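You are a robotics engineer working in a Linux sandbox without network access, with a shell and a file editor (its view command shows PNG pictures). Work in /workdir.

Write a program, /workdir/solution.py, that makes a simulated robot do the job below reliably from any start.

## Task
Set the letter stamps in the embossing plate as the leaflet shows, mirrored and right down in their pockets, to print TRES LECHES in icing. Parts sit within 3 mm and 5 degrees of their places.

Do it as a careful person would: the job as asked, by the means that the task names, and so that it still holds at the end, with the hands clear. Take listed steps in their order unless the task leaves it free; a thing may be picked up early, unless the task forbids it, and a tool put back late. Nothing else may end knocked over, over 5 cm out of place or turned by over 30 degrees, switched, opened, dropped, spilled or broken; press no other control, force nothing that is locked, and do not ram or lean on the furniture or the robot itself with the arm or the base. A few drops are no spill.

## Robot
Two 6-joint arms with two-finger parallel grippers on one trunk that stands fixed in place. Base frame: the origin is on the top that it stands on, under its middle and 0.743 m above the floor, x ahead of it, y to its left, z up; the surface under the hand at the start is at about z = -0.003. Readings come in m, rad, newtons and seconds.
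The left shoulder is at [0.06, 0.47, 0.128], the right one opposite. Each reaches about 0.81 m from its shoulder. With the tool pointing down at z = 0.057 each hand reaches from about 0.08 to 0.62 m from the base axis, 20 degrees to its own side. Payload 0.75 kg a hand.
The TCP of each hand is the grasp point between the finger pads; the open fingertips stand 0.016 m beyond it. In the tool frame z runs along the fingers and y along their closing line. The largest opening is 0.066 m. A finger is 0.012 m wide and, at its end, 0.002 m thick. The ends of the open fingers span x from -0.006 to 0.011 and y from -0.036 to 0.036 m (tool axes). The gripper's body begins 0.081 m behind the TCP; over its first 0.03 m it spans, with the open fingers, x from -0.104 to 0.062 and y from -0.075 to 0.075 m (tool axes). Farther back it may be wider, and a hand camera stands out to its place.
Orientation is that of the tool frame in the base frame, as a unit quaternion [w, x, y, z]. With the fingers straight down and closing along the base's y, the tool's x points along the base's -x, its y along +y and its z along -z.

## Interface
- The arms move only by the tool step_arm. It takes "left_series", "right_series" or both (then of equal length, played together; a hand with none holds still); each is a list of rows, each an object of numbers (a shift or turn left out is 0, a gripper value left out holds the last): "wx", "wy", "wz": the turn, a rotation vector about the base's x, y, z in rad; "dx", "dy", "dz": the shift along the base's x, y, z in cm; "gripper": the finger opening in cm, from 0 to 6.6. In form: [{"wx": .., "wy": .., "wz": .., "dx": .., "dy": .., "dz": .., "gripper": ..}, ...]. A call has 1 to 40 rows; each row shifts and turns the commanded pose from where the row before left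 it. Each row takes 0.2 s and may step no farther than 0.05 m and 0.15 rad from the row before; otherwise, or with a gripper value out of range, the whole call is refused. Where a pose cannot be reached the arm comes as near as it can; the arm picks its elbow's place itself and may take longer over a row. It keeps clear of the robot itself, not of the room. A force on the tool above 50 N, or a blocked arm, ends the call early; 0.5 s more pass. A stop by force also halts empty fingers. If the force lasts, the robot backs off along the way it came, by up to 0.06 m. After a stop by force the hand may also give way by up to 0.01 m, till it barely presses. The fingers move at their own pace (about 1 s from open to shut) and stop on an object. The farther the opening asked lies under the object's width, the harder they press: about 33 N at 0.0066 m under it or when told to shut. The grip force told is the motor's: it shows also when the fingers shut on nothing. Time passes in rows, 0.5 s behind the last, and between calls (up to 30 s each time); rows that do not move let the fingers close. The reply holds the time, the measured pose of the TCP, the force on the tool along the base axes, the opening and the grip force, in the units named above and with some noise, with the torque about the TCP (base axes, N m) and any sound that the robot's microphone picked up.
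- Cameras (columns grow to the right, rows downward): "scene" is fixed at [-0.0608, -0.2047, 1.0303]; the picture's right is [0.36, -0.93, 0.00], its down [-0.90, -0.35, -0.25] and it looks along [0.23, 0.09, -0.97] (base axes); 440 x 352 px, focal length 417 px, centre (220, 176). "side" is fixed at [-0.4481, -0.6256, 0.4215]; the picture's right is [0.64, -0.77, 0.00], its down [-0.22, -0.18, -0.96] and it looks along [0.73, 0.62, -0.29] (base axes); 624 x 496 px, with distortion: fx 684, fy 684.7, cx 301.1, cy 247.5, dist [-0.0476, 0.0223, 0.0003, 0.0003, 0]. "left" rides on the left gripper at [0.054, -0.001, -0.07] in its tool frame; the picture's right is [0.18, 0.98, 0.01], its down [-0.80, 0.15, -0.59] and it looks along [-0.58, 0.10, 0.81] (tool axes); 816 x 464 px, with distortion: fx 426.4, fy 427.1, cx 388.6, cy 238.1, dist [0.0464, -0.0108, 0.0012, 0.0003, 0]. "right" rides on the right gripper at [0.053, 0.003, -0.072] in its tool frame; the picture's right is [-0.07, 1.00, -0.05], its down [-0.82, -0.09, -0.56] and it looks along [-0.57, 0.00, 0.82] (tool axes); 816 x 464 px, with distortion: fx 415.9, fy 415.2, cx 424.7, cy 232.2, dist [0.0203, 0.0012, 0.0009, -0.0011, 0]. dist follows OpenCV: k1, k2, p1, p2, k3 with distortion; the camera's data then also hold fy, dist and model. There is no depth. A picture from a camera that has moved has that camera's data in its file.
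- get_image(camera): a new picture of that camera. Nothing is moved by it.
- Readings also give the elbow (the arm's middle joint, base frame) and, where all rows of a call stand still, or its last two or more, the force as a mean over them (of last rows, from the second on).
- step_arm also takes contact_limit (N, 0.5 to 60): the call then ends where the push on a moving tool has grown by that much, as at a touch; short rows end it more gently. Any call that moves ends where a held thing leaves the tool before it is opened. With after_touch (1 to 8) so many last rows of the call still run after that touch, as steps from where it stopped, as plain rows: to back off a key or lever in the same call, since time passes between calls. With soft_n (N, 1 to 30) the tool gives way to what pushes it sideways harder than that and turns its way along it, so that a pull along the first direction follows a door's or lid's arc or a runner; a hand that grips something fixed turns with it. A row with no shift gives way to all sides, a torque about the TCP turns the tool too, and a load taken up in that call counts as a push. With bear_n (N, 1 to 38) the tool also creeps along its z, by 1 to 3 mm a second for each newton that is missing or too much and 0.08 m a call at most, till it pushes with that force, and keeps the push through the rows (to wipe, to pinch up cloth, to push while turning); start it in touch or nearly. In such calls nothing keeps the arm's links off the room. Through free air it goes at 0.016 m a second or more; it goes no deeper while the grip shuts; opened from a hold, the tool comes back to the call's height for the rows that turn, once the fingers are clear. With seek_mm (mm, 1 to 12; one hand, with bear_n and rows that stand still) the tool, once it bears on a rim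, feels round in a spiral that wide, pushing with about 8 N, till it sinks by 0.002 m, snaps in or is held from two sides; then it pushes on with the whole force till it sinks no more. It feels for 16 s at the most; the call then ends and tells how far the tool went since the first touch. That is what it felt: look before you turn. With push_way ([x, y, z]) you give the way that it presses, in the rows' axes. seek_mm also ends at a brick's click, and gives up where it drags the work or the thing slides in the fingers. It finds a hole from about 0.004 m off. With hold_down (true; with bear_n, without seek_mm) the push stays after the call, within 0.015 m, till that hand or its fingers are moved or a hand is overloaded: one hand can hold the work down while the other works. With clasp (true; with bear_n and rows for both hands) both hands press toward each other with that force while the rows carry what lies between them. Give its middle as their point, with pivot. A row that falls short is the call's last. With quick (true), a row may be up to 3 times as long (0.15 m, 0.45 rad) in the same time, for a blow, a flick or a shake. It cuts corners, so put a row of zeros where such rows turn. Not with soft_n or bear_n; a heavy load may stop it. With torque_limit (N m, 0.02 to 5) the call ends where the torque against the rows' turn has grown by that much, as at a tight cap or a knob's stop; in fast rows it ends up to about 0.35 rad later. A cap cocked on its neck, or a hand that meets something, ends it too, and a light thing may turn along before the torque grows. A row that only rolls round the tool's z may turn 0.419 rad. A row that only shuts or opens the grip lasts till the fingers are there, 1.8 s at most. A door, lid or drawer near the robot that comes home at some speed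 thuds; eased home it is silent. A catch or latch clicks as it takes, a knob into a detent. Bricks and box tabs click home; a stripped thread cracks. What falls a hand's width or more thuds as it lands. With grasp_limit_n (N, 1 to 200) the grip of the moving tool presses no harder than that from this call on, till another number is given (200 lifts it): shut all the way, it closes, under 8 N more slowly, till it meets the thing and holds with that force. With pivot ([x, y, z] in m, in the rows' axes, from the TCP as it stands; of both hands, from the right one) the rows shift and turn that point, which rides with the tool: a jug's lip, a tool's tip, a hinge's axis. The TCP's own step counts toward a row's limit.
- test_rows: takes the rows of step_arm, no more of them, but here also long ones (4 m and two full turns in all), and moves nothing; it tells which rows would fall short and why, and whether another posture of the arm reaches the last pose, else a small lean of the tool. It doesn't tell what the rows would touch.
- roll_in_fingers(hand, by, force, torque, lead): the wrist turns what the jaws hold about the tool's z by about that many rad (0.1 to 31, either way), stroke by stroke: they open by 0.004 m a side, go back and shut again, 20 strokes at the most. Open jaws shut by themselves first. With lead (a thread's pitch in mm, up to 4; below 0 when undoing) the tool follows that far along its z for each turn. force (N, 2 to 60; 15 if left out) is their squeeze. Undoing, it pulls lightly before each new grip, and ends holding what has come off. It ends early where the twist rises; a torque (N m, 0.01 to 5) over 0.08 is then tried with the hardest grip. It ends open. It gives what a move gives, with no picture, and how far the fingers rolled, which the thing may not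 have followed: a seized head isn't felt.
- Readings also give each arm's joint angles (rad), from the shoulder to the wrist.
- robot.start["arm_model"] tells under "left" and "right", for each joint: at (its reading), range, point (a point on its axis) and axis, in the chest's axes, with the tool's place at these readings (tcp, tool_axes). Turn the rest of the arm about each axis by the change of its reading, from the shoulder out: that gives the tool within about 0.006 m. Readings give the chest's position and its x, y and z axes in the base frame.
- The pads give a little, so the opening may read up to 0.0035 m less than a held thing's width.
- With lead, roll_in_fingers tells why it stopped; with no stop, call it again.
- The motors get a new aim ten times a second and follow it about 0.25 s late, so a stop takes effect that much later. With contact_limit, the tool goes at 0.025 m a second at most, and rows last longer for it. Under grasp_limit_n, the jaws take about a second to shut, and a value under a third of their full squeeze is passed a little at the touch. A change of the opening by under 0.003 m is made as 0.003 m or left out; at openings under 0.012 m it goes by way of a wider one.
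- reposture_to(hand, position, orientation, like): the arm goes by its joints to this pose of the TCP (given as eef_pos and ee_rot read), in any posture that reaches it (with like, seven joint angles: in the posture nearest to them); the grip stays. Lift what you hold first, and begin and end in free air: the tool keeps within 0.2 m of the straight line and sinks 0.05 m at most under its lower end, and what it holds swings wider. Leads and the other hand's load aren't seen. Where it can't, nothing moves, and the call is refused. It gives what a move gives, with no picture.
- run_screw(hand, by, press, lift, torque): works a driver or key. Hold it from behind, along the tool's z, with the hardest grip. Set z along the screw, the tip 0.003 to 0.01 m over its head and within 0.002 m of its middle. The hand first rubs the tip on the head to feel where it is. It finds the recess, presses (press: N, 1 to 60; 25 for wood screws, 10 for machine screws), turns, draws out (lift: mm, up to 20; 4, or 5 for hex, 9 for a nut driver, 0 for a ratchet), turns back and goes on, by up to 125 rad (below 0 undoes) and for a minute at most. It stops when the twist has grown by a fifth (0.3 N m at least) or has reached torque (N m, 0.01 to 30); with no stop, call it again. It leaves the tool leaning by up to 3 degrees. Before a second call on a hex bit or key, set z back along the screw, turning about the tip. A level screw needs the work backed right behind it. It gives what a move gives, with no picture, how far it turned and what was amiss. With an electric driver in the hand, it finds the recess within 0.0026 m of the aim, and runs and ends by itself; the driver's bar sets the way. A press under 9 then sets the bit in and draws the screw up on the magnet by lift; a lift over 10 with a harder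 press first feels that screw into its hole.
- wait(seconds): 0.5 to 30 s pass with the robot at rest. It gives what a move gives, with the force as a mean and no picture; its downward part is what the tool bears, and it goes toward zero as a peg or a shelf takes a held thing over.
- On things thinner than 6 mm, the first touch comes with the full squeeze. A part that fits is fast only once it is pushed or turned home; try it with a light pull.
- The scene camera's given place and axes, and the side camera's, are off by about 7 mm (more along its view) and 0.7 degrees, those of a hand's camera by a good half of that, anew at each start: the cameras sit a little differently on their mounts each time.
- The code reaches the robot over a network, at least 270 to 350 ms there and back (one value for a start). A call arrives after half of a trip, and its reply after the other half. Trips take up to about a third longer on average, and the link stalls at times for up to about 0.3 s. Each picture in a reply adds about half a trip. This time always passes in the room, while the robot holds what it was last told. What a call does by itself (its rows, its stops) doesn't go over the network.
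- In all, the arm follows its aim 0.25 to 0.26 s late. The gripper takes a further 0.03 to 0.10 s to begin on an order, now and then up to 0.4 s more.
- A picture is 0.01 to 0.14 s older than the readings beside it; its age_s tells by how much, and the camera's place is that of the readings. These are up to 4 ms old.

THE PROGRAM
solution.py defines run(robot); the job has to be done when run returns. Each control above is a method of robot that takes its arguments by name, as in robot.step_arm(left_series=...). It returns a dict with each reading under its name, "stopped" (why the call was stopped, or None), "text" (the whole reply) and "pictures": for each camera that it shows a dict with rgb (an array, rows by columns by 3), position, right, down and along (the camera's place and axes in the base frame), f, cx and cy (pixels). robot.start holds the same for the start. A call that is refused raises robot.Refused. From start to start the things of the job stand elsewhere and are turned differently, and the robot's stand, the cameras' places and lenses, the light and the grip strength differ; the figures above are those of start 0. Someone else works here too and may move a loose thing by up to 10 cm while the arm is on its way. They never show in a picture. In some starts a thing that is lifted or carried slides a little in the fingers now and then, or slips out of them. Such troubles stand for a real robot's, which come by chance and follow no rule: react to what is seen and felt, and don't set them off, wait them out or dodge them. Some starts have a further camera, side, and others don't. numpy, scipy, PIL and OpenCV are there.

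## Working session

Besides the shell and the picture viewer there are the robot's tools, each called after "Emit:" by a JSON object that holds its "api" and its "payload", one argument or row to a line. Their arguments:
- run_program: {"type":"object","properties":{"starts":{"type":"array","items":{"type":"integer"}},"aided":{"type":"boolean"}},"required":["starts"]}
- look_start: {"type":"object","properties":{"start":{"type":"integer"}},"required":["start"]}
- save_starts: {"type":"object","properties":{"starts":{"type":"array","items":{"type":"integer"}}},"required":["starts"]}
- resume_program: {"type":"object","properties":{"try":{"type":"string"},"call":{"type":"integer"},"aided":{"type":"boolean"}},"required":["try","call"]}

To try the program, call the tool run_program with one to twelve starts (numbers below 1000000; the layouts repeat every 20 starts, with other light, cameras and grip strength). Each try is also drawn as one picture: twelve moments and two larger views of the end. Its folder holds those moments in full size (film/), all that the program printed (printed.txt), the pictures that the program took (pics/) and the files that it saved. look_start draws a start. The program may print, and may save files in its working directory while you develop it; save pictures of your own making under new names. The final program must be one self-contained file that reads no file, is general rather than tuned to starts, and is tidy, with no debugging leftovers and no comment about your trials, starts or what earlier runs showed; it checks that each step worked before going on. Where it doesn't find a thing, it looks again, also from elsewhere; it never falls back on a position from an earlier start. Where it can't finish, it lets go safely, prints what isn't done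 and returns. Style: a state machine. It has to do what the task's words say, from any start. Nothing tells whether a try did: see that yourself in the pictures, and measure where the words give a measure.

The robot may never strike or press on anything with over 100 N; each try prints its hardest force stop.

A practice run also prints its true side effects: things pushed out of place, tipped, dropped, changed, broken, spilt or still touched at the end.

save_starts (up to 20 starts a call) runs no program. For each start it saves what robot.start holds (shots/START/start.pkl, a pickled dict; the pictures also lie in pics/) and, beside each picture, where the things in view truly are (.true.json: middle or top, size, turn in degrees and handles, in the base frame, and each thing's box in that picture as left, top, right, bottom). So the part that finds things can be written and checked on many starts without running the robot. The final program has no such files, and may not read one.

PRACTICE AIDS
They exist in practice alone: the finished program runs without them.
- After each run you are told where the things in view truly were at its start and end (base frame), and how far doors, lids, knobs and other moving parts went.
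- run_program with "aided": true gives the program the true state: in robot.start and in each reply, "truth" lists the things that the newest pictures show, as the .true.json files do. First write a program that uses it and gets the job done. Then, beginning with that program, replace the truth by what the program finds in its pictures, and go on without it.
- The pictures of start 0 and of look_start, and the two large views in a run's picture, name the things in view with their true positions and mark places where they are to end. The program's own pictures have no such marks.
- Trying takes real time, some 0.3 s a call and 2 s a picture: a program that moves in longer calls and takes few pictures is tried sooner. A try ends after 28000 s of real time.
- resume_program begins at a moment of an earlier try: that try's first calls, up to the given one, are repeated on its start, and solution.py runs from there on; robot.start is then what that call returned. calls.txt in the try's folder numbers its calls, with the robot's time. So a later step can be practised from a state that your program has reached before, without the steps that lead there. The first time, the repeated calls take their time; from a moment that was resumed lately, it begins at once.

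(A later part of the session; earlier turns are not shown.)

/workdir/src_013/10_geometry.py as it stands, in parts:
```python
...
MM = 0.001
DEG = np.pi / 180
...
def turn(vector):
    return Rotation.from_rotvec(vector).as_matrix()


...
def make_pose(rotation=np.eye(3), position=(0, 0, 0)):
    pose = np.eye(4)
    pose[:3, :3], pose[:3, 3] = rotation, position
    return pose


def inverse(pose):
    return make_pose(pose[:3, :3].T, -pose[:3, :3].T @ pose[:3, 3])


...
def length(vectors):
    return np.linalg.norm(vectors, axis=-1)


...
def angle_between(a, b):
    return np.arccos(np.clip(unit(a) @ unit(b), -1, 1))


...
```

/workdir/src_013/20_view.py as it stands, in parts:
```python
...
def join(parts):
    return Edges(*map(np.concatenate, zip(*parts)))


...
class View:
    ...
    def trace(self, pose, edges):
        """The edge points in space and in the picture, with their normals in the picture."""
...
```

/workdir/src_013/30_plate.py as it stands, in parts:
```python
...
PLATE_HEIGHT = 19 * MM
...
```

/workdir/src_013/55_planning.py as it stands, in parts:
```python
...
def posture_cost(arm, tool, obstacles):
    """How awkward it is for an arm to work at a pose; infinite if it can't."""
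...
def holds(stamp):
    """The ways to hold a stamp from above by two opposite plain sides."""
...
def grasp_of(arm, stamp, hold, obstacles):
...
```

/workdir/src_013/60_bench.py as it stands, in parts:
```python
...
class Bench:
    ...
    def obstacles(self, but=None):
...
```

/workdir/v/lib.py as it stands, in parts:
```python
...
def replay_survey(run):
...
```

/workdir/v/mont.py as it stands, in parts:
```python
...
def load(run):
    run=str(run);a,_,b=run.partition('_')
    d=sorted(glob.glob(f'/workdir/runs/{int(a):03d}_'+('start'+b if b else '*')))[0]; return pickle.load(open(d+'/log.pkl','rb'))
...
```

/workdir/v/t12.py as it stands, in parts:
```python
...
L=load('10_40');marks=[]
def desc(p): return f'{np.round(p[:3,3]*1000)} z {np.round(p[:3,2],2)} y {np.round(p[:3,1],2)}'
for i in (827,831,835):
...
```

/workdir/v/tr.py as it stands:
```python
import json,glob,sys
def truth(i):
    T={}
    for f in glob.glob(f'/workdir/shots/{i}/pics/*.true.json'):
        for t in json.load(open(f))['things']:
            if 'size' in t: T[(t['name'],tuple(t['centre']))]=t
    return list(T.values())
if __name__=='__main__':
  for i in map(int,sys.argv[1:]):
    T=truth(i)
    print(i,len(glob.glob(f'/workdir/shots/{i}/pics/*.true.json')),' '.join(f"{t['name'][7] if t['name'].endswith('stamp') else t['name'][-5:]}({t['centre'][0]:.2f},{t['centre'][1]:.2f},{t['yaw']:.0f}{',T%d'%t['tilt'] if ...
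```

```bash
cd /workdir && for s in 42 45 51; do echo == $s; grep -v '^   seat.*True\|^   TEST\|^   TEXT' runs/013_start$s/trace.txt | grep -A12 DROP | grep -v 'insert\|aim\|release\|survey\|recover' | cut -c1-150 | head -42; done
```

```text
== 42
   DROP 162 R (355.9 -292.2 60.0) yaw 110 tilt 1
[160-163] carry_over SETBACK stamp R slipped out of the fingers
[232-235] locate R (348.9 -305.1 9.6) yaw 118 tilt 0 read True cpu 0 -> decide
[236-237] decide right cost 0.0/0.0 final True w 24 open 38 pitch 0 to (367.9 -64.7 14.0) yaw -99 tilt 0 cpu 0 -> grasp
[238-250] grasp hold (-0.0 -0.3 -0.6)(0.1 0.0 0.2) w 0.0228 cpu 0 -> carry_over
[278-283] locate E (298.5 -452.7 2.0) yaw 72 tilt 0 read True cpu 1 -> decide
[284-285] decide right cost 0.2/0.0 final True w 24 open 38 pitch 0 to (371.7 -38.1 13.6) yaw -98 tilt 0 cpu 0 -> grasp
[286-298] grasp hold (0.0 0.1 -0.1)(-0.1 0.0 1.6) w 0.0228 cpu 0 -> carry_over
--
   DROP 354 S (383.1 -13.2 64.5) yaw 82 tilt 1
[350-355] carry_over SETBACK stamp S slipped out of the fingers
   seat 427 3 S False (-0.1 -1.5 -0.8)(-0.4 0.1 -4.8) 0.33 0.07
[424-427] locate S (379.2 7.0 27.2) yaw -84 tilt 99 read False cpu 3 -> examine
[428-435] examine S (379.0 4.4 21.9) yaw -126 tilt 90 read True cpu 5 -> decide
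[436-439] decide left cost 12.6/2.5 final False w 24 open 38 pitch 50 to (250.0 0.0 4.5) yaw 0 tilt 20 cpu 19 -> decide
[440-441] decide right cost 12.6/2.5 final False w 24 open 38 pitch 50 to (250.0 0.0 4.5) yaw 0 tilt 20 cpu 15 -> grasp
[442-454] grasp hold (-0.3 0.1 -0.1)(-0.4 0.0 0.7) w 0.0228 cpu 3 -> carry_over
[459-467] put_down  cpu 0 -> choose
[468-473] locate S (249.9 0.8 3.0) yaw 179 tilt 0 read True cpu 0 -> decide
[474-475] decide right cost 0.4/0.2 final True w 24 open 38 pitch 10 to (376.7 -10.0 14.3) yaw 82 tilt 0 cpu 0 -> grasp
--
   DROP 639 E (311.3 -81.7 71.7) yaw -99 tilt 1
   seat 712 5 E False (1.0 1.2 -0.9)(0.2 -0.1 1.5) 0.29 0.22
[709-712] locate E (310.9 -82.6 19.1) yaw 86 tilt 92 read False cpu 7 -> examine
[713-720] examine E (310.9 -82.2 18.7) yaw -105 tilt 88 read True cpu 22 -> decide
[721-722] decide right cost 27.8/17.4 final False w 24 open 31 pitch 60 to (240.0 -60.0 4.5) yaw -0 tilt 20 cpu 6 -> grasp
[723-735] grasp hold (-0.7 -0.1 -0.0)(-1.1 -0.0 2.9) w 0.0228 cpu 3 -> carry_over
[740-748] put_down  cpu 0 -> choose
[749-754] locate E (239.4 -57.4 2.8) yaw 0 tilt 1 read True cpu 1 -> decide
[755-756] decide right cost 0.0/0.0 final True w 24 open 38 pitch 0 to (308.5 -82.0 13.6) yaw -99 tilt 0 cpu 0 -> grasp
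[757-769] grasp hold (0.2 0.1 0.2)(-0.3 -0.0 1.9) w 0.0228 cpu 0 -> carry_over
--
   DROP 823 C (280.0 216.5 61.7) yaw -119 tilt 1
[821-824] carry_over SETBACK stamp C slipped out of the fingers
[891-896] locate C (274.2 191.0 10.9) yaw -61 tilt 90 read False cpu 3 -> examine
[897-904] examine C (274.5 191.1 10.5) yaw -142 tilt 90 read True cpu 6 -> decide
[905-906] decide left cost 12.3/2.5 final False w 24 open 38 pitch 50 to (250.0 20.0 4.5) yaw -150 tilt 20 cpu 8 -> grasp
[907-919] grasp hold (-0.0 -0.0 -0.0)(0.7 0.0 0.6) w 0.0228 cpu 2 -> carry_over
[924-932] put_down  cpu 0 -> choose
[933-938] locate C (254.4 17.7 2.1) yaw -152 tilt 0 read True cpu 0 -> decide
[939-944] decide right cost 0.0/0.0 final True w 24 open 38 pitch 0 to (312.9 -54.8 14.2) yaw -99 tilt 0 cpu 0 -> decide
[945-950] decide right cost 0.0/0.0 final True w 24 open 38 pitch 0 to (312.9 -54.8 14.2) yaw -99 tilt 0 cpu 1 -> decide
== 45
   DROP 166 R (196.7 214.7 58.8) yaw -144 tilt 0
[164-167] carry_over SETBACK stamp R slipped out of the fingers
[236-239] locate R (167.1 200.7 1.5) yaw 15 tilt 90 read False cpu 3 -> examine
[240-247] examine R (167.4 200.2 0.0) yaw 100 tilt 90 read True cpu 5 -> decide
[248-249] decide left cost 12.8/1.5 final False w 24 open 38 pitch 60 to (230.0 150.0 1.9) yaw 0 tilt 20 cpu 5 -> grasp
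[250-262] grasp hold (-0.2 -0.3 -0.1)(1.1 -0.0 -2.1) w 0.0229 cpu 3 -> carry_over
[267-276] put_down  cpu 0 -> choose
[277-282] locate R (229.6 151.3 0.5) yaw -0 tilt 0 read True cpu 0 -> decide
[283-284] decide left cost 0.4/0.2 final True w 24 open 38 pitch 10 to (393.8 45.0 11.0) yaw -86 tilt 0 cpu 0 -> grasp
[285-297] grasp hold (0.0 0.2 0.0)(0.4 -0.0 1.4) w 0.0229 cpu 0 -> carry_over
--
   DROP 414 S (388.8 100.3 63.2) yaw -86 tilt 2
[410-415] carry_over SETBACK stamp S slipped out of the fingers
[482-487] locate S (364.6 -266.2 3.3) yaw 108 tilt 0 read True cpu 1 -> decide
[488-489] decide right cost 6.7/1.4 final True w 24 open 38 pitch 30 to (389.7 99.2 10.8) yaw -86 tilt 0 cpu 0 -> grasp
[490-502] grasp hold (-0.2 0.1 -0.1)(0.8 0.0 -0.6) w 0.0229 cpu 0 -> carry_over
[536-541] locate L (247.7 488.9 -2.1) yaw 86 tilt 1 read True cpu 1 -> decide
[542-543] decide left cost 4.7/4.4 final True w 24 open 38 pitch 10 to (340.7 -11.8 11.6) yaw -86 tilt 0 cpu 0 -> grasp
[544-556] grasp hold (-0.2 -0.2 -0.2)(-0.4 0.0 1.0) w 0.0229 cpu 0 -> carry_over
--
   DROP 616 E (345.3 11.7 68.7) yaw -86 tilt 1
   seat 689 5 E False (2.0 -3.4 1.6)(-0.7 -0.4 -0.6) 0.43 0.37
[686-689] locate E (339.8 13.4 15.4) yaw -87 tilt 17 read True cpu 2 -> decide
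[690-691] decide left cost 6.9/6.6 final True w 24 open 31 pitch 0 to (340.6 13.4 11.6) yaw -86 tilt 0 cpu 0 -> grasp
[692-704] grasp hold (-0.2 -0.1 -0.2)(-0.3 0.0 0.0) w 0.0229 cpu 0 -> carry_over
   seat 739 5 E False (5.3 0.1 -0.3)(0.2 0.3 1.4) 0.91 0.92
[746-749] locate C (355.8 282.3 6.5) yaw 67 tilt 0 read True cpu 0 -> decide
--
   DROP 767 C (357.4 280.7 57.7) yaw 66 tilt 0
[765-768] carry_over SETBACK stamp C slipped out of the fingers
[837-840] locate C (359.3 276.2 6.8) yaw 66 tilt 0 read True cpu 0 -> decide
[841-842] decide left cost 0.0/0.0 final True w 24 open 38 pitch 0 to (337.5 44.1 11.0) yaw -87 tilt 0 cpu 0 -> grasp
[843-855] grasp hold (0.0 0.1 0.1)(0.2 -0.0 -0.8) w 0.0229 cpu 0 -> carry_over
[885-892] locate H (345.0 -222.2 3.5) yaw -41 tilt 0 read True cpu 1 -> decide
[893-894] decide right cost 2.2/0.6 final True w 24 open 38 pitch 20 to (336.4 70.6 11.0) yaw -87 tilt 0 cpu 0 -> grasp
[895-907] grasp hold (-0.2 0.3 0.0)(-0.0 0.0 -1.0) w 0.0229 cpu 0 -> carry_over
   DROP 912 H (339.2 69.7 62.9) yaw -86 tilt 1
[908-913] carry_over SETBACK stamp H slipped out of the fingers
[980-983] locate H (326.0 74.8 22.7) yaw -107 tilt 90 read False cpu 6 -> examine
[984-999] examine H (324.8 74.2 23.0) yaw -107 tilt 90 read True cpu 31 -> decide
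[1000-1001] decide left cost 11.8/2.5 final False w 20 open 34 pitch 50 to (260.0 80.0 2.6) yaw -0 tilt 20 cpu 10 -> grasp
[1002-1014] grasp hold (0.1 -0.3 0.1)(-0.7 -0.0 0.9) w 0.0187 cpu 2 -> carry_over
== 51
   DROP 170 R (191.7 222.7 64.2) yaw 122 tilt 0
[168-171] carry_over SETBACK stamp R slipped out of the fingers
[240-243] locate R (181.2 225.4 6.0) yaw 125 tilt 0 read True cpu 0 -> decide
[244-245] decide left cost 0.4/0.2 final True w 24 open 38 pitch 10 to (385.4 31.7 17.1) yaw -104 tilt 0 cpu 0 -> grasp
[246-258] grasp hold (0.1 -0.1 -0.1)(-0.2 -0.0 0.0) w 0.0227 cpu 0 -> carry_over
[287-292] locate E (351.7 348.4 13.3) yaw -77 tilt 0 read True cpu 1 -> decide
[293-294] decide left cost 0.1/0.0 final True w 24 open 38 pitch 0 to (391.7 57.5 17.1) yaw -104 tilt 0 cpu 0 -> grasp
[295-307] grasp hold (-0.1 -0.2 0.3)(-0.1 0.0 -0.1) w 0.0227 cpu 0 -> carry_over
--
   DROP 362 S (398.9 82.9 67.1) yaw -103 tilt 0
[358-363] carry_over SETBACK stamp S slipped out of the fingers
[432-435] locate S (366.0 166.1 16.4) yaw -8 tilt 105 read False cpu 2 -> examine
[436-443] examine S (366.0 167.3 6.7) yaw 1 tilt 90 read True cpu 5 -> decide
[444-445] decide left cost 12.2/1.4 final False w 24 open 38 pitch 60 to (270.0 110.0 7.7) yaw -0 tilt 20 cpu 6 -> grasp
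[446-458] grasp hold (0.3 0.2 -0.1)(2.1 -0.0 -0.7) w 0.0227 cpu 2 -> carry_over
[463-472] put_down  cpu 0 -> choose
[473-478] locate S (269.9 108.8 5.1) yaw 1 tilt 0 read True cpu 0 -> decide
[479-480] decide left cost 0.0/0.0 final True w 24 open 38 pitch 0 to (398.5 84.0 16.9) yaw -104 tilt 0 cpu 0 -> grasp
[481-493] grasp hold (0.3 -0.3 -0.1)(-0.7 0.0 -1.1) w 0.0227 cpu 0 -> carry_over
--
   DROP 599 E (326.3 18.0 68.0) yaw -104 tilt 0
   seat 670 5 E False (-0.2 0.6 -1.2)(0.1 0.1 -0.1) 0.05 0.08
[667-670] locate E (299.1 25.3 27.7) yaw -59 tilt 90 read False cpu 7 -> examine
[671-680] examine E (299.3 24.7 26.9) yaw -60 tilt 90 read True cpu 21 -> decide
[681-686] decide left cost 12.4/2.1 final False w 20 open 34 pitch 60 to (250.0 40.0 8.4) yaw 60 tilt 20 cpu 20 -> decide
[687-688] decide right cost 12.4/2.1 final False w 20 open 34 pitch 60 to (250.0 40.0 8.4) yaw 90 tilt 20 cpu 19 -> grasp
[689-701] grasp hold (0.0 -0.0 -0.3)(0.0 -0.0 -0.2) w 0.0189 cpu 2 -> carry_over
[706-714] put_down  cpu 0 -> choose
[715-722] locate E (250.2 44.6 5.3) yaw 90 tilt 0 read True cpu 1 -> decide
[723-724] decide left cost 0.0/0.0 final True w 24 open 38 pitch 0 to (324.7 19.1 17.1) yaw -104 tilt 0 cpu 0 -> grasp
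--
   DROP 795 C (250.7 -254.0 64.6) yaw -144 tilt 1
[793-796] carry_over SETBACK stamp C slipped out of the fingers
[864-869] locate C (277.8 -269.9 16.7) yaw 177 tilt 90 read False cpu 3 -> examine
[870-885] examine C (278.2 -269.8 16.2) yaw 178 tilt 90 read True cpu 13 -> decide
[886-887] decide right cost 12.7/2.5 final False w 20 open 34 pitch 50 to (240.0 0.0 8.4) yaw 90 tilt 20 cpu 15 -> grasp
[888-900] grasp hold (0.2 -0.3 0.3)(0.0 0.0 0.9) w 0.0189 cpu 3 -> carry_over
[905-914] put_down  cpu 0 -> choose
[915-920] locate C (237.8 -0.2 4.9) yaw 90 tilt 1 read True cpu 3 -> decide
[921-926] decide left cost 0.0/0.0 final True w 24 open 38 pitch 0 to (331.3 45.0 16.5) yaw -104 tilt 0 cpu 1 -> decide
[927-932] decide left cost 0.0/0.0 final True w 24 open 38 pitch 0 to (331.3 45.0 16.5) yaw -104 tilt 0 cpu 1 -> decide
[933-938] decide left cost 0.5/0.2 final True w 24 open 38 pitch 10 to (331.3 45.0 16.5) yaw -104 tilt 0 cpu 1 -> decide
```

```bash
cd /workdir
cat > v/t14.py <<'EOF'
exec(open('/workdir/v/lib.py').read())
import re
for run in ('12_41',):
    L=load(run);a,_,b=run.partition('_')
    for line in open(f'/workdir/runs/{int(a):03d}_start{b}/trace.txt'):
        m=re.match(r'\[(\d+)-(\d+)\] (grasp|aim|put_down|release)',line)
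        if not m: continue
        out=[]
        for i in range(int(m[1]),int(m[2])+1):
            k=L[i][1]
            if 'goal' in k:
                e=(k['pose'][:3,3]-k['goal'][:3,3])/MM
                out.append(f"{length(e):.1f}[{e[2]:.0f}]")
            elif L[i][0]=='get_image': out.append('img')
        print(m[3],' '.join(out))
EOF
OMP_NUM_THREADS=1 python3 v/t14.py
```

```text
grasp 5.1[3] 6.3[6] 1.0[0] img 0.8[1] 2.0[-2] 1.2[1] 1.2[0] 0.4[0]
aim 8.2[8] img 4.1[3] 0.7[1] img 1.5[0] 0.6[-0] img
release 2.0[-2] 15.9[-15] 2.4[-2] img
grasp 11.1[11] 15.4[15] 0.5[0] img 0.7[-1] 1.8[-1] 2.4[2] 1.7[-1] 0.5[0]
aim 7.3[7] img 3.7[2] 2.1[2] img 1.1[1] 2.1[-2] img
aim 1.7[1] img 8.5[8] 6.3[6] img 4.2[4] 0.5[-0] img
release 2.0[-2] 14.5[-14] 4.3[-4] img
grasp 5.7[3] 9.7[8] 0.9[0] img 1.0[-0] 0.6[1] 1.5[-1] 1.2[1] 1.5[1]
aim 4.4[0] img 6.4[5] 0.7[1] img 0.4[-0] 1.1[-1] img
release 1.9[-2] 19.1[-18] 0.6[-0] img
grasp 7.3[6] 9.0[9] 0.7[1] img 0.1[-0] 0.8[0] 0.4[-0] 0.7[-0] 1.0[1]
aim 1.4[-1] img 5.6[2] 1.3[0] img 1.7[0] 1.0[0] img
release 2.1[-2] 14.1[-14] 7.6[-7] img
grasp 18.7[18] 18.8[18] 0.7[-0] img 2.0[-1] 1.1[0] 1.5[0] 0.3[-0] 1.0[-0]
aim 10.0[-8] img 17.3[-17] 0.8[-1] img 3.7[4] 7.3[7] img
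release 1.9[-2] 12.5[-12] 1.4[-1] img
grasp 22.1[21] 22.7[22] 1.3[-1] img 0.3[-0] 1.2[0] 1.2[-0] 1.4[1] 0.9[-1]
aim 7.8[7] img 3.9[3] 1.1[-1] img 1.0[-0] 2.1[-2] img
release 2.0[-2] 14.4[-14] 5.6[-6] img
grasp 14.6[14] 17.4[17] 1.7[1] img 1.5[0] 1.4[-1] 1.5[1] 0.5[0] 1.2[0]
aim 4.5[4] img 5.3[5] 1.2[1] img 0.7[-1] 1.3[1] img
release 2.0[-2] 16.6[-16] 6.5[-6] img
grasp 9.1[6] 12.8[10] 1.0[1] img 1.5[1] 1.5[-1] 0.9[-1] 1.9[2] 0.6[-0]
aim 11.7[12] img 3.1[2] 1.0[1] img 0.9[-0] 1.3[-1] img
release 2.0[-2] 16.9[-16] 0.9[-0] img
grasp 10.2[9] 12.9[13] 1.7[-1] img 0.6[0] 1.4[1] 0.5[-0] 0.6[1] 0.5[0]
aim 8.2[6] img 5.6[5] 3.8[-4] img 1.6[1] 1.3[1] img
release 1.9[-2] 11.4[-11] 9.2[-9] img
grasp 19.7[20] 21.6[21] 0.6[-0] img 1.7[0] 1.8[-1] 1.7[-1] 3.3[-3] 2.7[2]
aim 5.0[3] img 6.0[6] 10.9[11] img 1.6[1] 1.2[-1] img
release 2.0[-2] 16.9[-16] 1.4[-1] img
```

View /workdir/runs/013_start56/film.png

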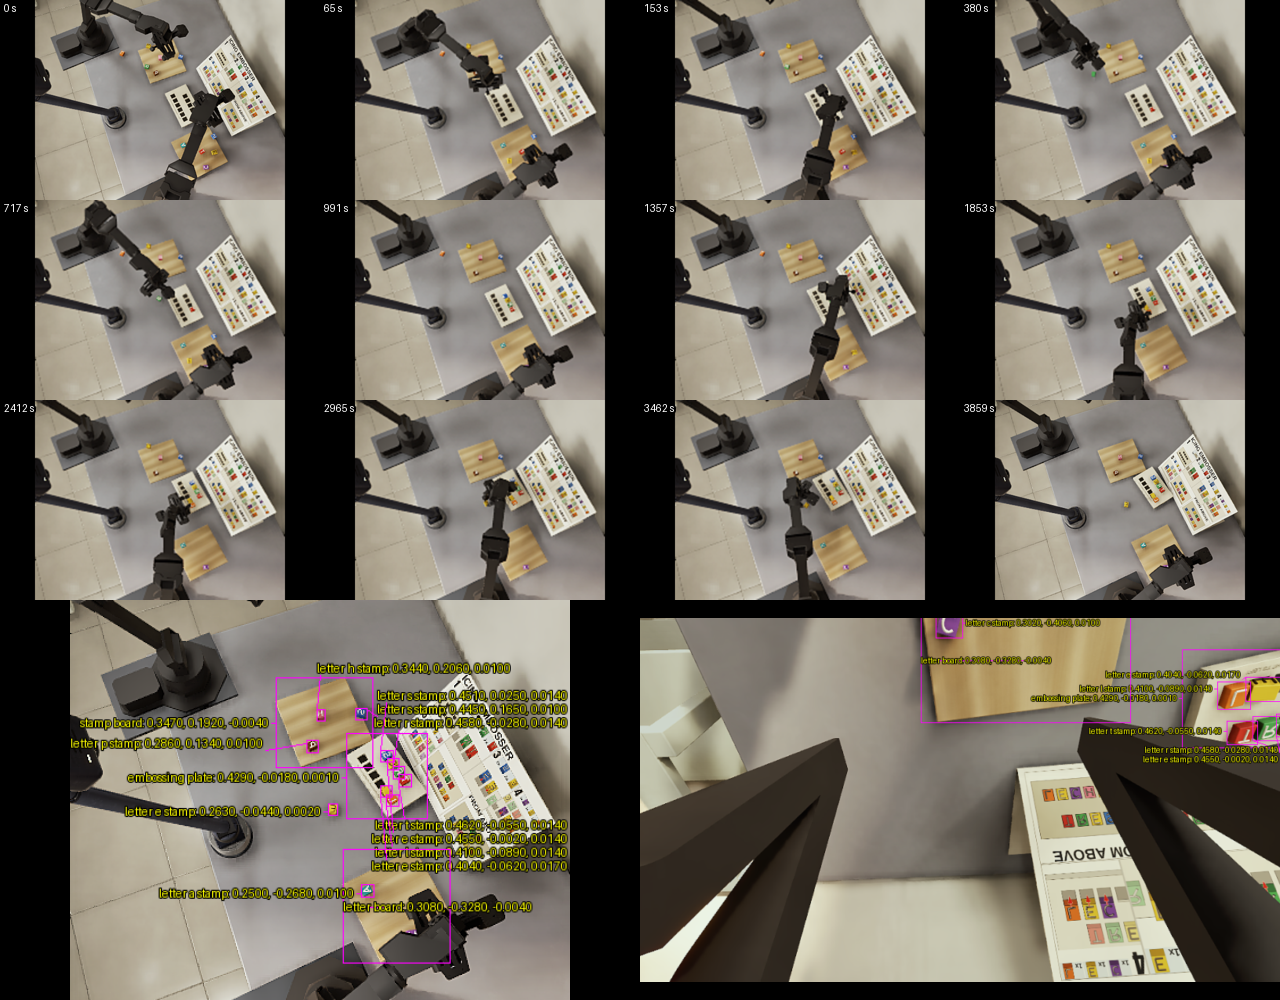

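```bash
cd /workdir && cat > v/t15.py <<'EOF'
exec(open('/workdir/v/lib.py').read())
j,V=replay_survey('9_40');b=j.bench
b.plate=make_pose(turn(-89*DEG*Z),np.array([356.5,-78.7,12.4])*MM);b.table=b.plate[2,3]-PLATE_HEIGHT;b.filled=set(range(5));b.stamps=[]
def desc(p): return f'{np.round(p[:3,3]*1000)} z {np.round(p[:3,2],2)} y {np.round(p[:3,1],2)}'
seat=b.seat(5);print(desc(seat))
ob=b.obstacles()
for name,rot,rise in (('x up, letter to L',turn(90*DEG*Y),1),('x up, letter away',turn(-90*DEG*Y),1),('y up letter near',turn(90*DEG*X),3),('y up, letter to L',turn(90*DEG*Z)@turn(90*DEG*X),3)):
  for extra in (0,3):
    P=seat@make_pose(rot,(0,0,(rise+extra)*MM));print(name,desc(P))
    for arm in j.arms[1:]:
        r=[]
        for h in holds(P):
            g=grasp_of(arm,P,h,ob)
            if g.cost<np.inf: r.append(f"{angle_between(h[:3,2],-Z)/DEG:.0f}:{g.cost:.0f}({posture_cost(arm,P@inverse(h),ob):.0f})")
        print('   ',' '.join(r))
EOF
OMP_NUM_THREADS=1 python3 v/t15.py; sed -n 30,100p src/30_plate.py
```

```text
[ 329. -120.   14.] z [0. 0. 1.] y [1.   0.02 0.  ]
x up, letter to L [ 329. -120.   15.] z [ 0.02 -1.    0.  ] y [1.   0.02 0.  ]
    130:13(3) 120:7(1) 110:3(1) 100:1(0) 90:0(0) 80:1(0) 70:3(1) 60:6(1) 50:9(3) 130:11(4) 120:6(2) 110:3(1) 100:1(0) 90:0(0) 80:1(0) 70:3(1) 60:7(1) 50:12(3)
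x up, letter to L [ 329. -120.   18.] z [ 0.02 -1.    0.  ] y [1.   0.02 0.  ]
    130:4(3) 120:1(1) 110:1(1) 100:0(0) 90:0(0) 80:0(0) 70:1(1) 60:1(1) 50:3(3) 130:4(4) 120:2(2) 110:1(1) 100:0(0) 90:0(0) 80:0(0) 70:1(1) 60:1(1) 50:3(3)
x up, letter away [ 329. -120.   15.] z [-0.02  1.    0.  ] y [1.   0.02 0.  ]
    50:13(3) 60:7(1) 70:3(1) 80:1(0) 90:0(0) 100:1(0) 110:3(1) 120:6(1) 130:9(3) 50:11(4) 60:6(2) 70:3(1) 80:1(0) 90:0(0) 100:1(0) 110:3(1) 120:7(1) 130:12(3)
x up, letter away [ 329. -120.   18.] z [-0.02  1.    0.  ] y [1.   0.02 0.  ]
    50:4(3) 60:1(1) 70:1(1) 80:0(0) 90:0(0) 100:0(0) 110:1(1) 120:1(1) 130:3(3) 50:4(4) 60:2(2) 70:1(1) 80:0(0) 90:0(0) 100:0(0) 110:1(1) 120:1(1) 130:3(3)
y up letter near [ 329. -120.   17.] z [-1.   -0.02  0.  ] y [0. 0. 1.]
    130:18(3) 120:16(1) 110:15(1) 100:15(0) 90:15(0) 80:15(0) 70:15(1) 60:16(1) 50:17(3) 130:18(3) 120:16(1) 110:15(1) 100:15(0) 90:15(0) 80:15(0) 70:15(1) 60:16(1) 50:17(3)
y up letter near [ 329. -120.   20.] z [-1.   -0.02  0.  ] y [0. 0. 1.]
    130:18(3) 120:16(1) 110:15(1) 100:10(0) 90:6(0) 80:9(0) 70:15(1) 60:16(1) 50:17(3) 130:18(3) 120:16(1) 110:15(1) 100:9(0) 90:6(0) 80:10(0) 70:15(1) 60:16(1) 50:17(3)
y up, letter to L [ 329. -120.   17.] z [ 0.02 -1.    0.  ] y [-0.  0.  1.]
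    130:5(3) 120:2(1) 110:1(1) 100:0(0) 90:0(0) 80:0(0) 70:1(1) 60:2(1) 50:3(3) 130:5(4) 120:2(2) 110:1(1) 100:0(0) 90:0(0) 80:0(0) 70:1(1) 60:2(1) 50:5(3)
y up, letter to L [ 329. -120.   20.] z [ 0.02 -1.    0.  ] y [-0.  0.  1.]
    130:3(3) 120:1(1) 110:1(1) 100:0(0) 90:0(0) 80:0(0) 70:1(1) 60:1(1) 50:3(3) 130:4(4) 120:2(2) 110:1(1) 100:0(0) 90:0(0) 80:0(0) 70:1(1) 60:1(1) 50:3(3)
    return join([PLATE_BORDER, POCKET_RIMS])


def bold_plate_outline(eye):
    """Without the far rims, which a wide search may mistake for the edges of the pockets' floors."""
    near = ((eye - POCKET_RIMS.points) * POCKET_RIMS.across).sum(1) > -0.15 * eye[2]
    return join([PLATE_BORDER, select(POCKET_RIMS, near)])


def plate_pattern(yaw, cell):
    """How bright the plate and a strip around it are from above, and where that is known."""
    reach = np.ceil(0.135 / cell) * cell
    local = ground_grid([-reach] * 2, [reach + cell / 2] * 2, cell, 0) @ turn(yaw * Z)
    outside = (np.abs(local[..., :2]) - PLATE_HALF).max(-1)
    pattern = np.where(outside < 0, 1.0, 0.55)
    for centre in POCKETS:
        pattern[(np.abs(local - centre)[..., :2] < POCKET_HALF).all(-1)] = 0.1
    known = outside < 16 * MM
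    return (pattern * known).astype(np.float32), known.astype(np.float32)


def plate_guesses(view, height, free, count=4):
    """Likely poses of the plate, from correlating its pattern with the picture laid flat."""
    cell = 2.5 * MM
    grid = ground_grid((-0.1, -0.45), (0.65, 0.45), cell, height)
    pixels = view.project(grid)
    valid = (sample(free, pixels) > 0).astype(np.float32)
    tone = sample(view.image, pixels).min(-1) * valid / 255
    best, best_yaw = np.zeros_like(tone), np.zeros_like(tone)
    for yaw in np.arange(-150, -29, 4) * DEG:
        pattern, known = plate_pattern(yaw, cell)
        area, p, pp, t, tt, pt = (cv2.filter2D(image, -1, kernel, borderType=cv2.BORDER_CONSTANT)
                                  for image, kernel in ((valid, known), (valid, pattern), (valid, pattern ** 2),
                                                        (tone, known), (tone ** 2, known), (tone, pattern)))
        area = np.maximum(area, 1)
        variance = np.maximum(pp - p * p / area, 1) * np.maximum(tt - t * t / area, 1)
        merit = (pt - p * t / area) / np.sqrt(variance) * np.minimum(area / (0.3 * known.sum()), 1)
        best_yaw[merit > best] = yaw
        best = np.maximum(best, merit)
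    for _ in range(count):
        peak = np.unravel_index(best.argmax(), best.shape)
        yield make_pose(turn(best_yaw[peak] * Z), grid[peak])
        best[length(grid - grid[peak]) < 15 * MM] = 0


def fit_plate(view, guess, free, doubt, search=5 * MM):
    """The plate's fit near a guess; doubt scales how far off the guess may be."""
    spread = doubt * np.array([DEG, DEG, 3 * DEG, 4 * MM, 4 * MM, 2 * MM])
    wide = np.clip(search * view.scale_at(guess[:3, 3]), 5, 16)
    rough = fit_edges(view, guess, bold_plate_outline, (wide, wide, wide / 2, 3), spread, free=free)
    return fit_edges(view, rough.pose, plate_outline, (3, 2, 2), spread, guess, free)


def shows_plate(fit, points, share):
    return fit.support.sum() > points and share_found(fit) > share and share_found(fit, fit.edges.polarity == 0) > 0.4


def find_plate(view, height, guess=None, hidden_by=(), doubt=1.0):
    """The plate's fit, looked for at the guess first and then all over the picture, or None."""
    free, fits = view.without(hidden_by), []
    if guess is not None:
        fits.append(max((fit_plate(view, guess, free, doubt, search) for search in (MM, 5 * MM)), key=evidence))
        if shows_plate(fits[0], 12, 0.8):
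            return fits[0]
    fits += [fit_plate(view, other, free, max(doubt, 1)) for other in plate_guesses(view, height, free)]
    return max((fit for fit in fits if shows_plate(fit, 45, 0.68)), key=evidence, default=None)
```

```bash
cd /workdir && grep -v '^   TEST\|^   TEXT' runs/013_start42/trace.txt | cut -c1-200 | awk '/seat 1[3-9][0-9][0-9]|\[1[4-9][0-9][0-9]-/' | head -60; grep -h 'seat.* 4 L' runs/01[23]_start*/trace.txt | cut -c1-90
```

```text
   seat 1393 8 E False (1.4 1.5 -2.9)(0.3 -0.1 3.4) 0.49 0.49
[1413-1420] aim hold (-2.5 0.5 0.3)(1.7 0.4 -0.3) w 0.0231 miss (0.0 -0.5 0.2)(-0.2 0.4 14.4) cpu 1 -> insert
[1421-1429] insert 9 (0.1 -0.2 -0.2) (-0.1 0.4 12.1) (0.3 0.8 9.9) (0.9 0.4 8.7) (0.8 0.4 7.4) (-0.0 -0.2 5.5) (-0.1 -0.3 3.9) (-0.5 -0.4 0.7) (-0.4 -0.0 0.8) (-0.3 -0.0 0.8) cpu 0 -> release
   seat 1434 8 E True (-1.8 0.0 -0.0)(-0.1 -0.1 0.2) 0.97 0.95
[1430-1434] release plate (340.6 -44.3 12.0) yaw -99 tilt 0 cpu 0 -> choose
[1435-1442] locate S (321.7 206.3 9.2) yaw 96 tilt 0 read True cpu 0 -> decide
[1443-1444] decide left cost 0.0/0.0 final True w 24 open 38 pitch 0 to (323.9 26.9 13.9) yaw -99 tilt 0 cpu 0 -> grasp
[1445-1457] grasp hold (0.1 0.3 -0.5)(0.3 0.0 -0.4) w 0.0228 cpu 0 -> carry_over
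[1462-1469] aim hold (-0.6 0.3 -0.4)(-0.7 0.3 -0.3) w 0.0228 miss (0.3 -0.0 -0.0)(-0.7 -0.1 12.8) cpu 1 -> insert
[1470-1478] insert 9 (-0.1 -0.1 -0.1) (-0.1 -0.9 9.8) (-0.1 -0.9 9.4) (-0.1 -0.7 8.2) (0.0 -0.2 6.4) (-0.1 -0.2 5.1) (-0.0 0.1 3.8) (0.3 0.1 0.8) (0.2 -0.5 -0.0) (0.4 -0.7 -0.1) cpu 0 -> release
   seat 1483 9 S True (-0.9 0.4 0.2)(-0.3 -0.4 -0.4) 0.91 0.90
[1479-1483] release plate (340.5 -44.6 12.6) yaw -99 tilt 0 cpu 0 -> choose
   seat 1491 0 T True (0.6 -0.9 -0.6)(0.1 -0.3 0.5) 0.97 0.96
   seat 1491 1 R True (-0.1 -0.9 -0.6)(0.3 -0.3 0.3) 0.92 0.94
   seat 1491 4 L False (-0.7 -0.7 -0.4)(-0.2 0.3 7.2) 0.58 0.04
   seat 1491 5 E True (1.4 0.5 0.1)(0.2 -0.1 0.0) 0.94 0.98
   seat 1491 6 C True (0.3 -0.7 -2.4)(-0.1 -0.1 0.1) 0.84 0.96
   seat 1495 4 L False (0.3 0.1 0.3)(-0.1 0.0 2.7) 0.38 0.13
   seat 1499 4 L False (3.4 0.7 -0.3)(0.1 -0.5 2.8) 0.47 0.17
   seat 1503 2 E True (0.1 -1.6 -0.3)(-0.1 -0.1 0.6) 0.94 0.96
   seat 1503 3 S True (-0.5 -0.8 -0.2)(0.1 -0.1 -0.1) 0.97 0.95
   seat 1503 7 H True (-1.2 0.4 0.1)(0.2 0.3 0.4) 0.79 0.85
   seat 1503 8 E True (1.1 -0.7 -0.2)(-0.2 0.1 1.2) 0.93 0.97
   seat 1503 9 S True (-0.5 -0.5 -1.3)(-0.1 -0.0 0.2) 0.92 0.94
[1484-1503] proofread  cpu 1 -> choose
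   seat 1507 4 L False (0.3 1.3 0.7)(0.2 -0.1 1.7) 0.37 0.19
[1504-1507] locate L (301.8 -108.6 16.9) yaw -100 tilt 20 read True cpu 2 -> decide
[1508-1509] decide right cost 0.4/0.2 final True w 24 open 38 pitch 10 to (301.7 -106.6 13.7) yaw -99 tilt 0 cpu 0 -> grasp
[1510-1522] grasp hold (-0.2 -0.0 0.2)(0.5 0.0 0.8) w 0.0228 cpu 0 -> carry_over
[1527-1534] aim hold (0.1 2.3 -0.2)(0.9 -0.1 0.3) w 0.0228 miss (0.5 -0.2 0.0)(-1.2 -0.1 14.9) cpu 1 -> insert
[1535-1544] insert 10 (0.8 -0.5 -0.1) (-1.7 -0.8 11.9) (-1.4 -1.0 9.6) (-0.3 -0.4 7.6) (-0.1 -0.2 7.6) (0.1 -0.0 7.5) (-0.2 -0.1 6.5) (0.3 -0.1 5.0) (0.1 -0.2 2.3) (0.0 -0.1 1.0) (0.0 -0.1 1.0) cpu 0 
   seat 1549 4 L True (-0.7 -0.4 0.3)(-0.1 -0.2 0.3) 0.97 0.97
[1545-1549] release plate (338.9 -46.2 11.7) yaw -100 tilt 0 cpu 0 -> choose
   seat 1555 0 T True (0.4 -1.1 -0.4)(0.1 -0.1 0.7) 0.96 0.95
   seat 1555 1 R True (-0.4 -1.1 -0.6)(0.2 -0.2 0.5) 0.95 0.94
   seat 1555 4 L True (-0.4 -0.1 -0.4)(-0.4 -0.3 1.3) 0.91 0.93
   seat 1555 5 E True (0.9 0.2 0.0)(0.2 -0.1 0.1) 0.90 0.98
   seat 1555 6 C True (0.3 -0.3 -2.3)(-0.0 -0.1 0.4) 0.86 0.96
   seat 1559 2 E True (-0.0 -1.6 -0.3)(-0.1 -0.1 0.7) 0.95 0.96
   seat 1559 3 S True (-0.4 -0.9 -0.3)(0.0 -0.1 0.0) 0.96 0.94
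   seat 1559 7 H True (-1.3 0.4 0.3)(-0.2 -0.2 1.7) 0.82 0.86
   seat 1559 8 E True (0.9 -0.3 0.1)(-0.1 0.2 0.8) 0.93 0.98
   seat 1559 9 S True (-0.4 -0.2 -1.0)(0.1 0.1 0.0) 0.93 0.93
[1550-1559] proofread  cpu 0 -> finish
[1560-1561] finish  cpu 0 -> None
   seat 392 4 L True (-2.3 -0.4 -0.0)(-0.3 0.0 0.3) 0.99 0.99
   seat 814 4 L True (-1.0 -0.7 0.4)(-0.1 -0.2 1.4) 0.87 0.92
   seat 416 4 L True (1.2 -0.9 -0.2)(0.0 0.2 0.1) 0.92 0.93
   seat 678 4 L True (-0.4 -0.5 -0.1)(-0.1 0.2 0.3) 0.85 0.98
   seat 404 4 L True (2.2 0.4 -0.3)(0.3 0.2 1.4) 0.92 0.96
   seat 662 4 L True (-0.3 0.4 0.0)(0.2 0.0 0.4) 0.87 0.99
   seat 400 4 L True (0.6 -0.2 -0.0)(0.2 -0.2 0.1) 0.98 0.97
   seat 758 4 L True (-0.4 0.2 -0.0)(0.0 0.2 -0.6) 0.88 0.99
   seat 397 4 L True (0.3 1.0 0.3)(0.2 -0.1 0.7) 0.79 0.93
   seat 653 4 L True (-0.3 0.2 0.5)(0.3 -0.2 0.8) 0.86 0.99
   seat 358 4 L True (-1.4 -0.3 0.2)(0.0 -0.1 0.6) 0.97 0.98
   seat 643 4 L True (-0.5 -0.6 0.7)(-0.1 -0.1 0.6) 0.90 0.93
   seat 352 4 L True (-0.9 0.0 0.6)(0.0 0.3 1.7) 0.91 0.81
   seat 617 4 L True (-0.9 0.1 0.5)(0.1 0.0 0.7) 0.83 0.96
   seat 395 4 L True (0.2 -0.4 0.3)(0.1 0.1 0.3) 0.99 0.98
   seat 647 4 L False (-0.8 -1.2 -0.2)(-0.1 0.1 -0.0) 0.94 0.98
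   seat 651 4 L True (-0.5 -0.8 0.2)(-0.1 0.1 0.4) 0.88 0.90
   seat 610 4 L True (0.6 -0.4 -0.1)(0.1 -0.2 -0.1) 0.89 0.94
   seat 1491 4 L False (-0.7 -0.7 -0.4)(-0.2 0.3 7.2) 0.58 0.04
   seat 1495 4 L False (0.3 0.1 0.3)(-0.1 0.0 2.7) 0.38 0.13
   seat 1499 4 L False (3.4 0.7 -0.3)(0.1 -0.5 2.8) 0.47 0.17
   seat 1507 4 L False (0.3 1.3 0.7)(0.2 -0.1 1.7) 0.37 0.19
   seat 1549 4 L True (-0.7 -0.4 0.3)(-0.1 -0.2 0.3) 0.97 0.97
   seat 1555 4 L True (-0.4 -0.1 -0.4)(-0.4 -0.3 1.3) 0.91 0.93
   seat 589 4 L True (-1.1 0.3 0.1)(0.1 -0.0 0.6) 0.97 0.98
   seat 1384 4 L True (-0.8 -0.5 0.7)(0.2 -0.0 0.8) 0.94 0.93
   seat 572 4 L True (-1.3 0.2 0.0)(0.1 -0.2 0.6) 0.91 0.92
   seat 1491 4 L True (-0.5 -0.6 -0.1)(0.1 0.3 -0.9) 0.87 0.97
   seat 870 4 L True (-0.3 0.6 -0.1)(0.4 0.0 0.1) 0.98 0.97
```

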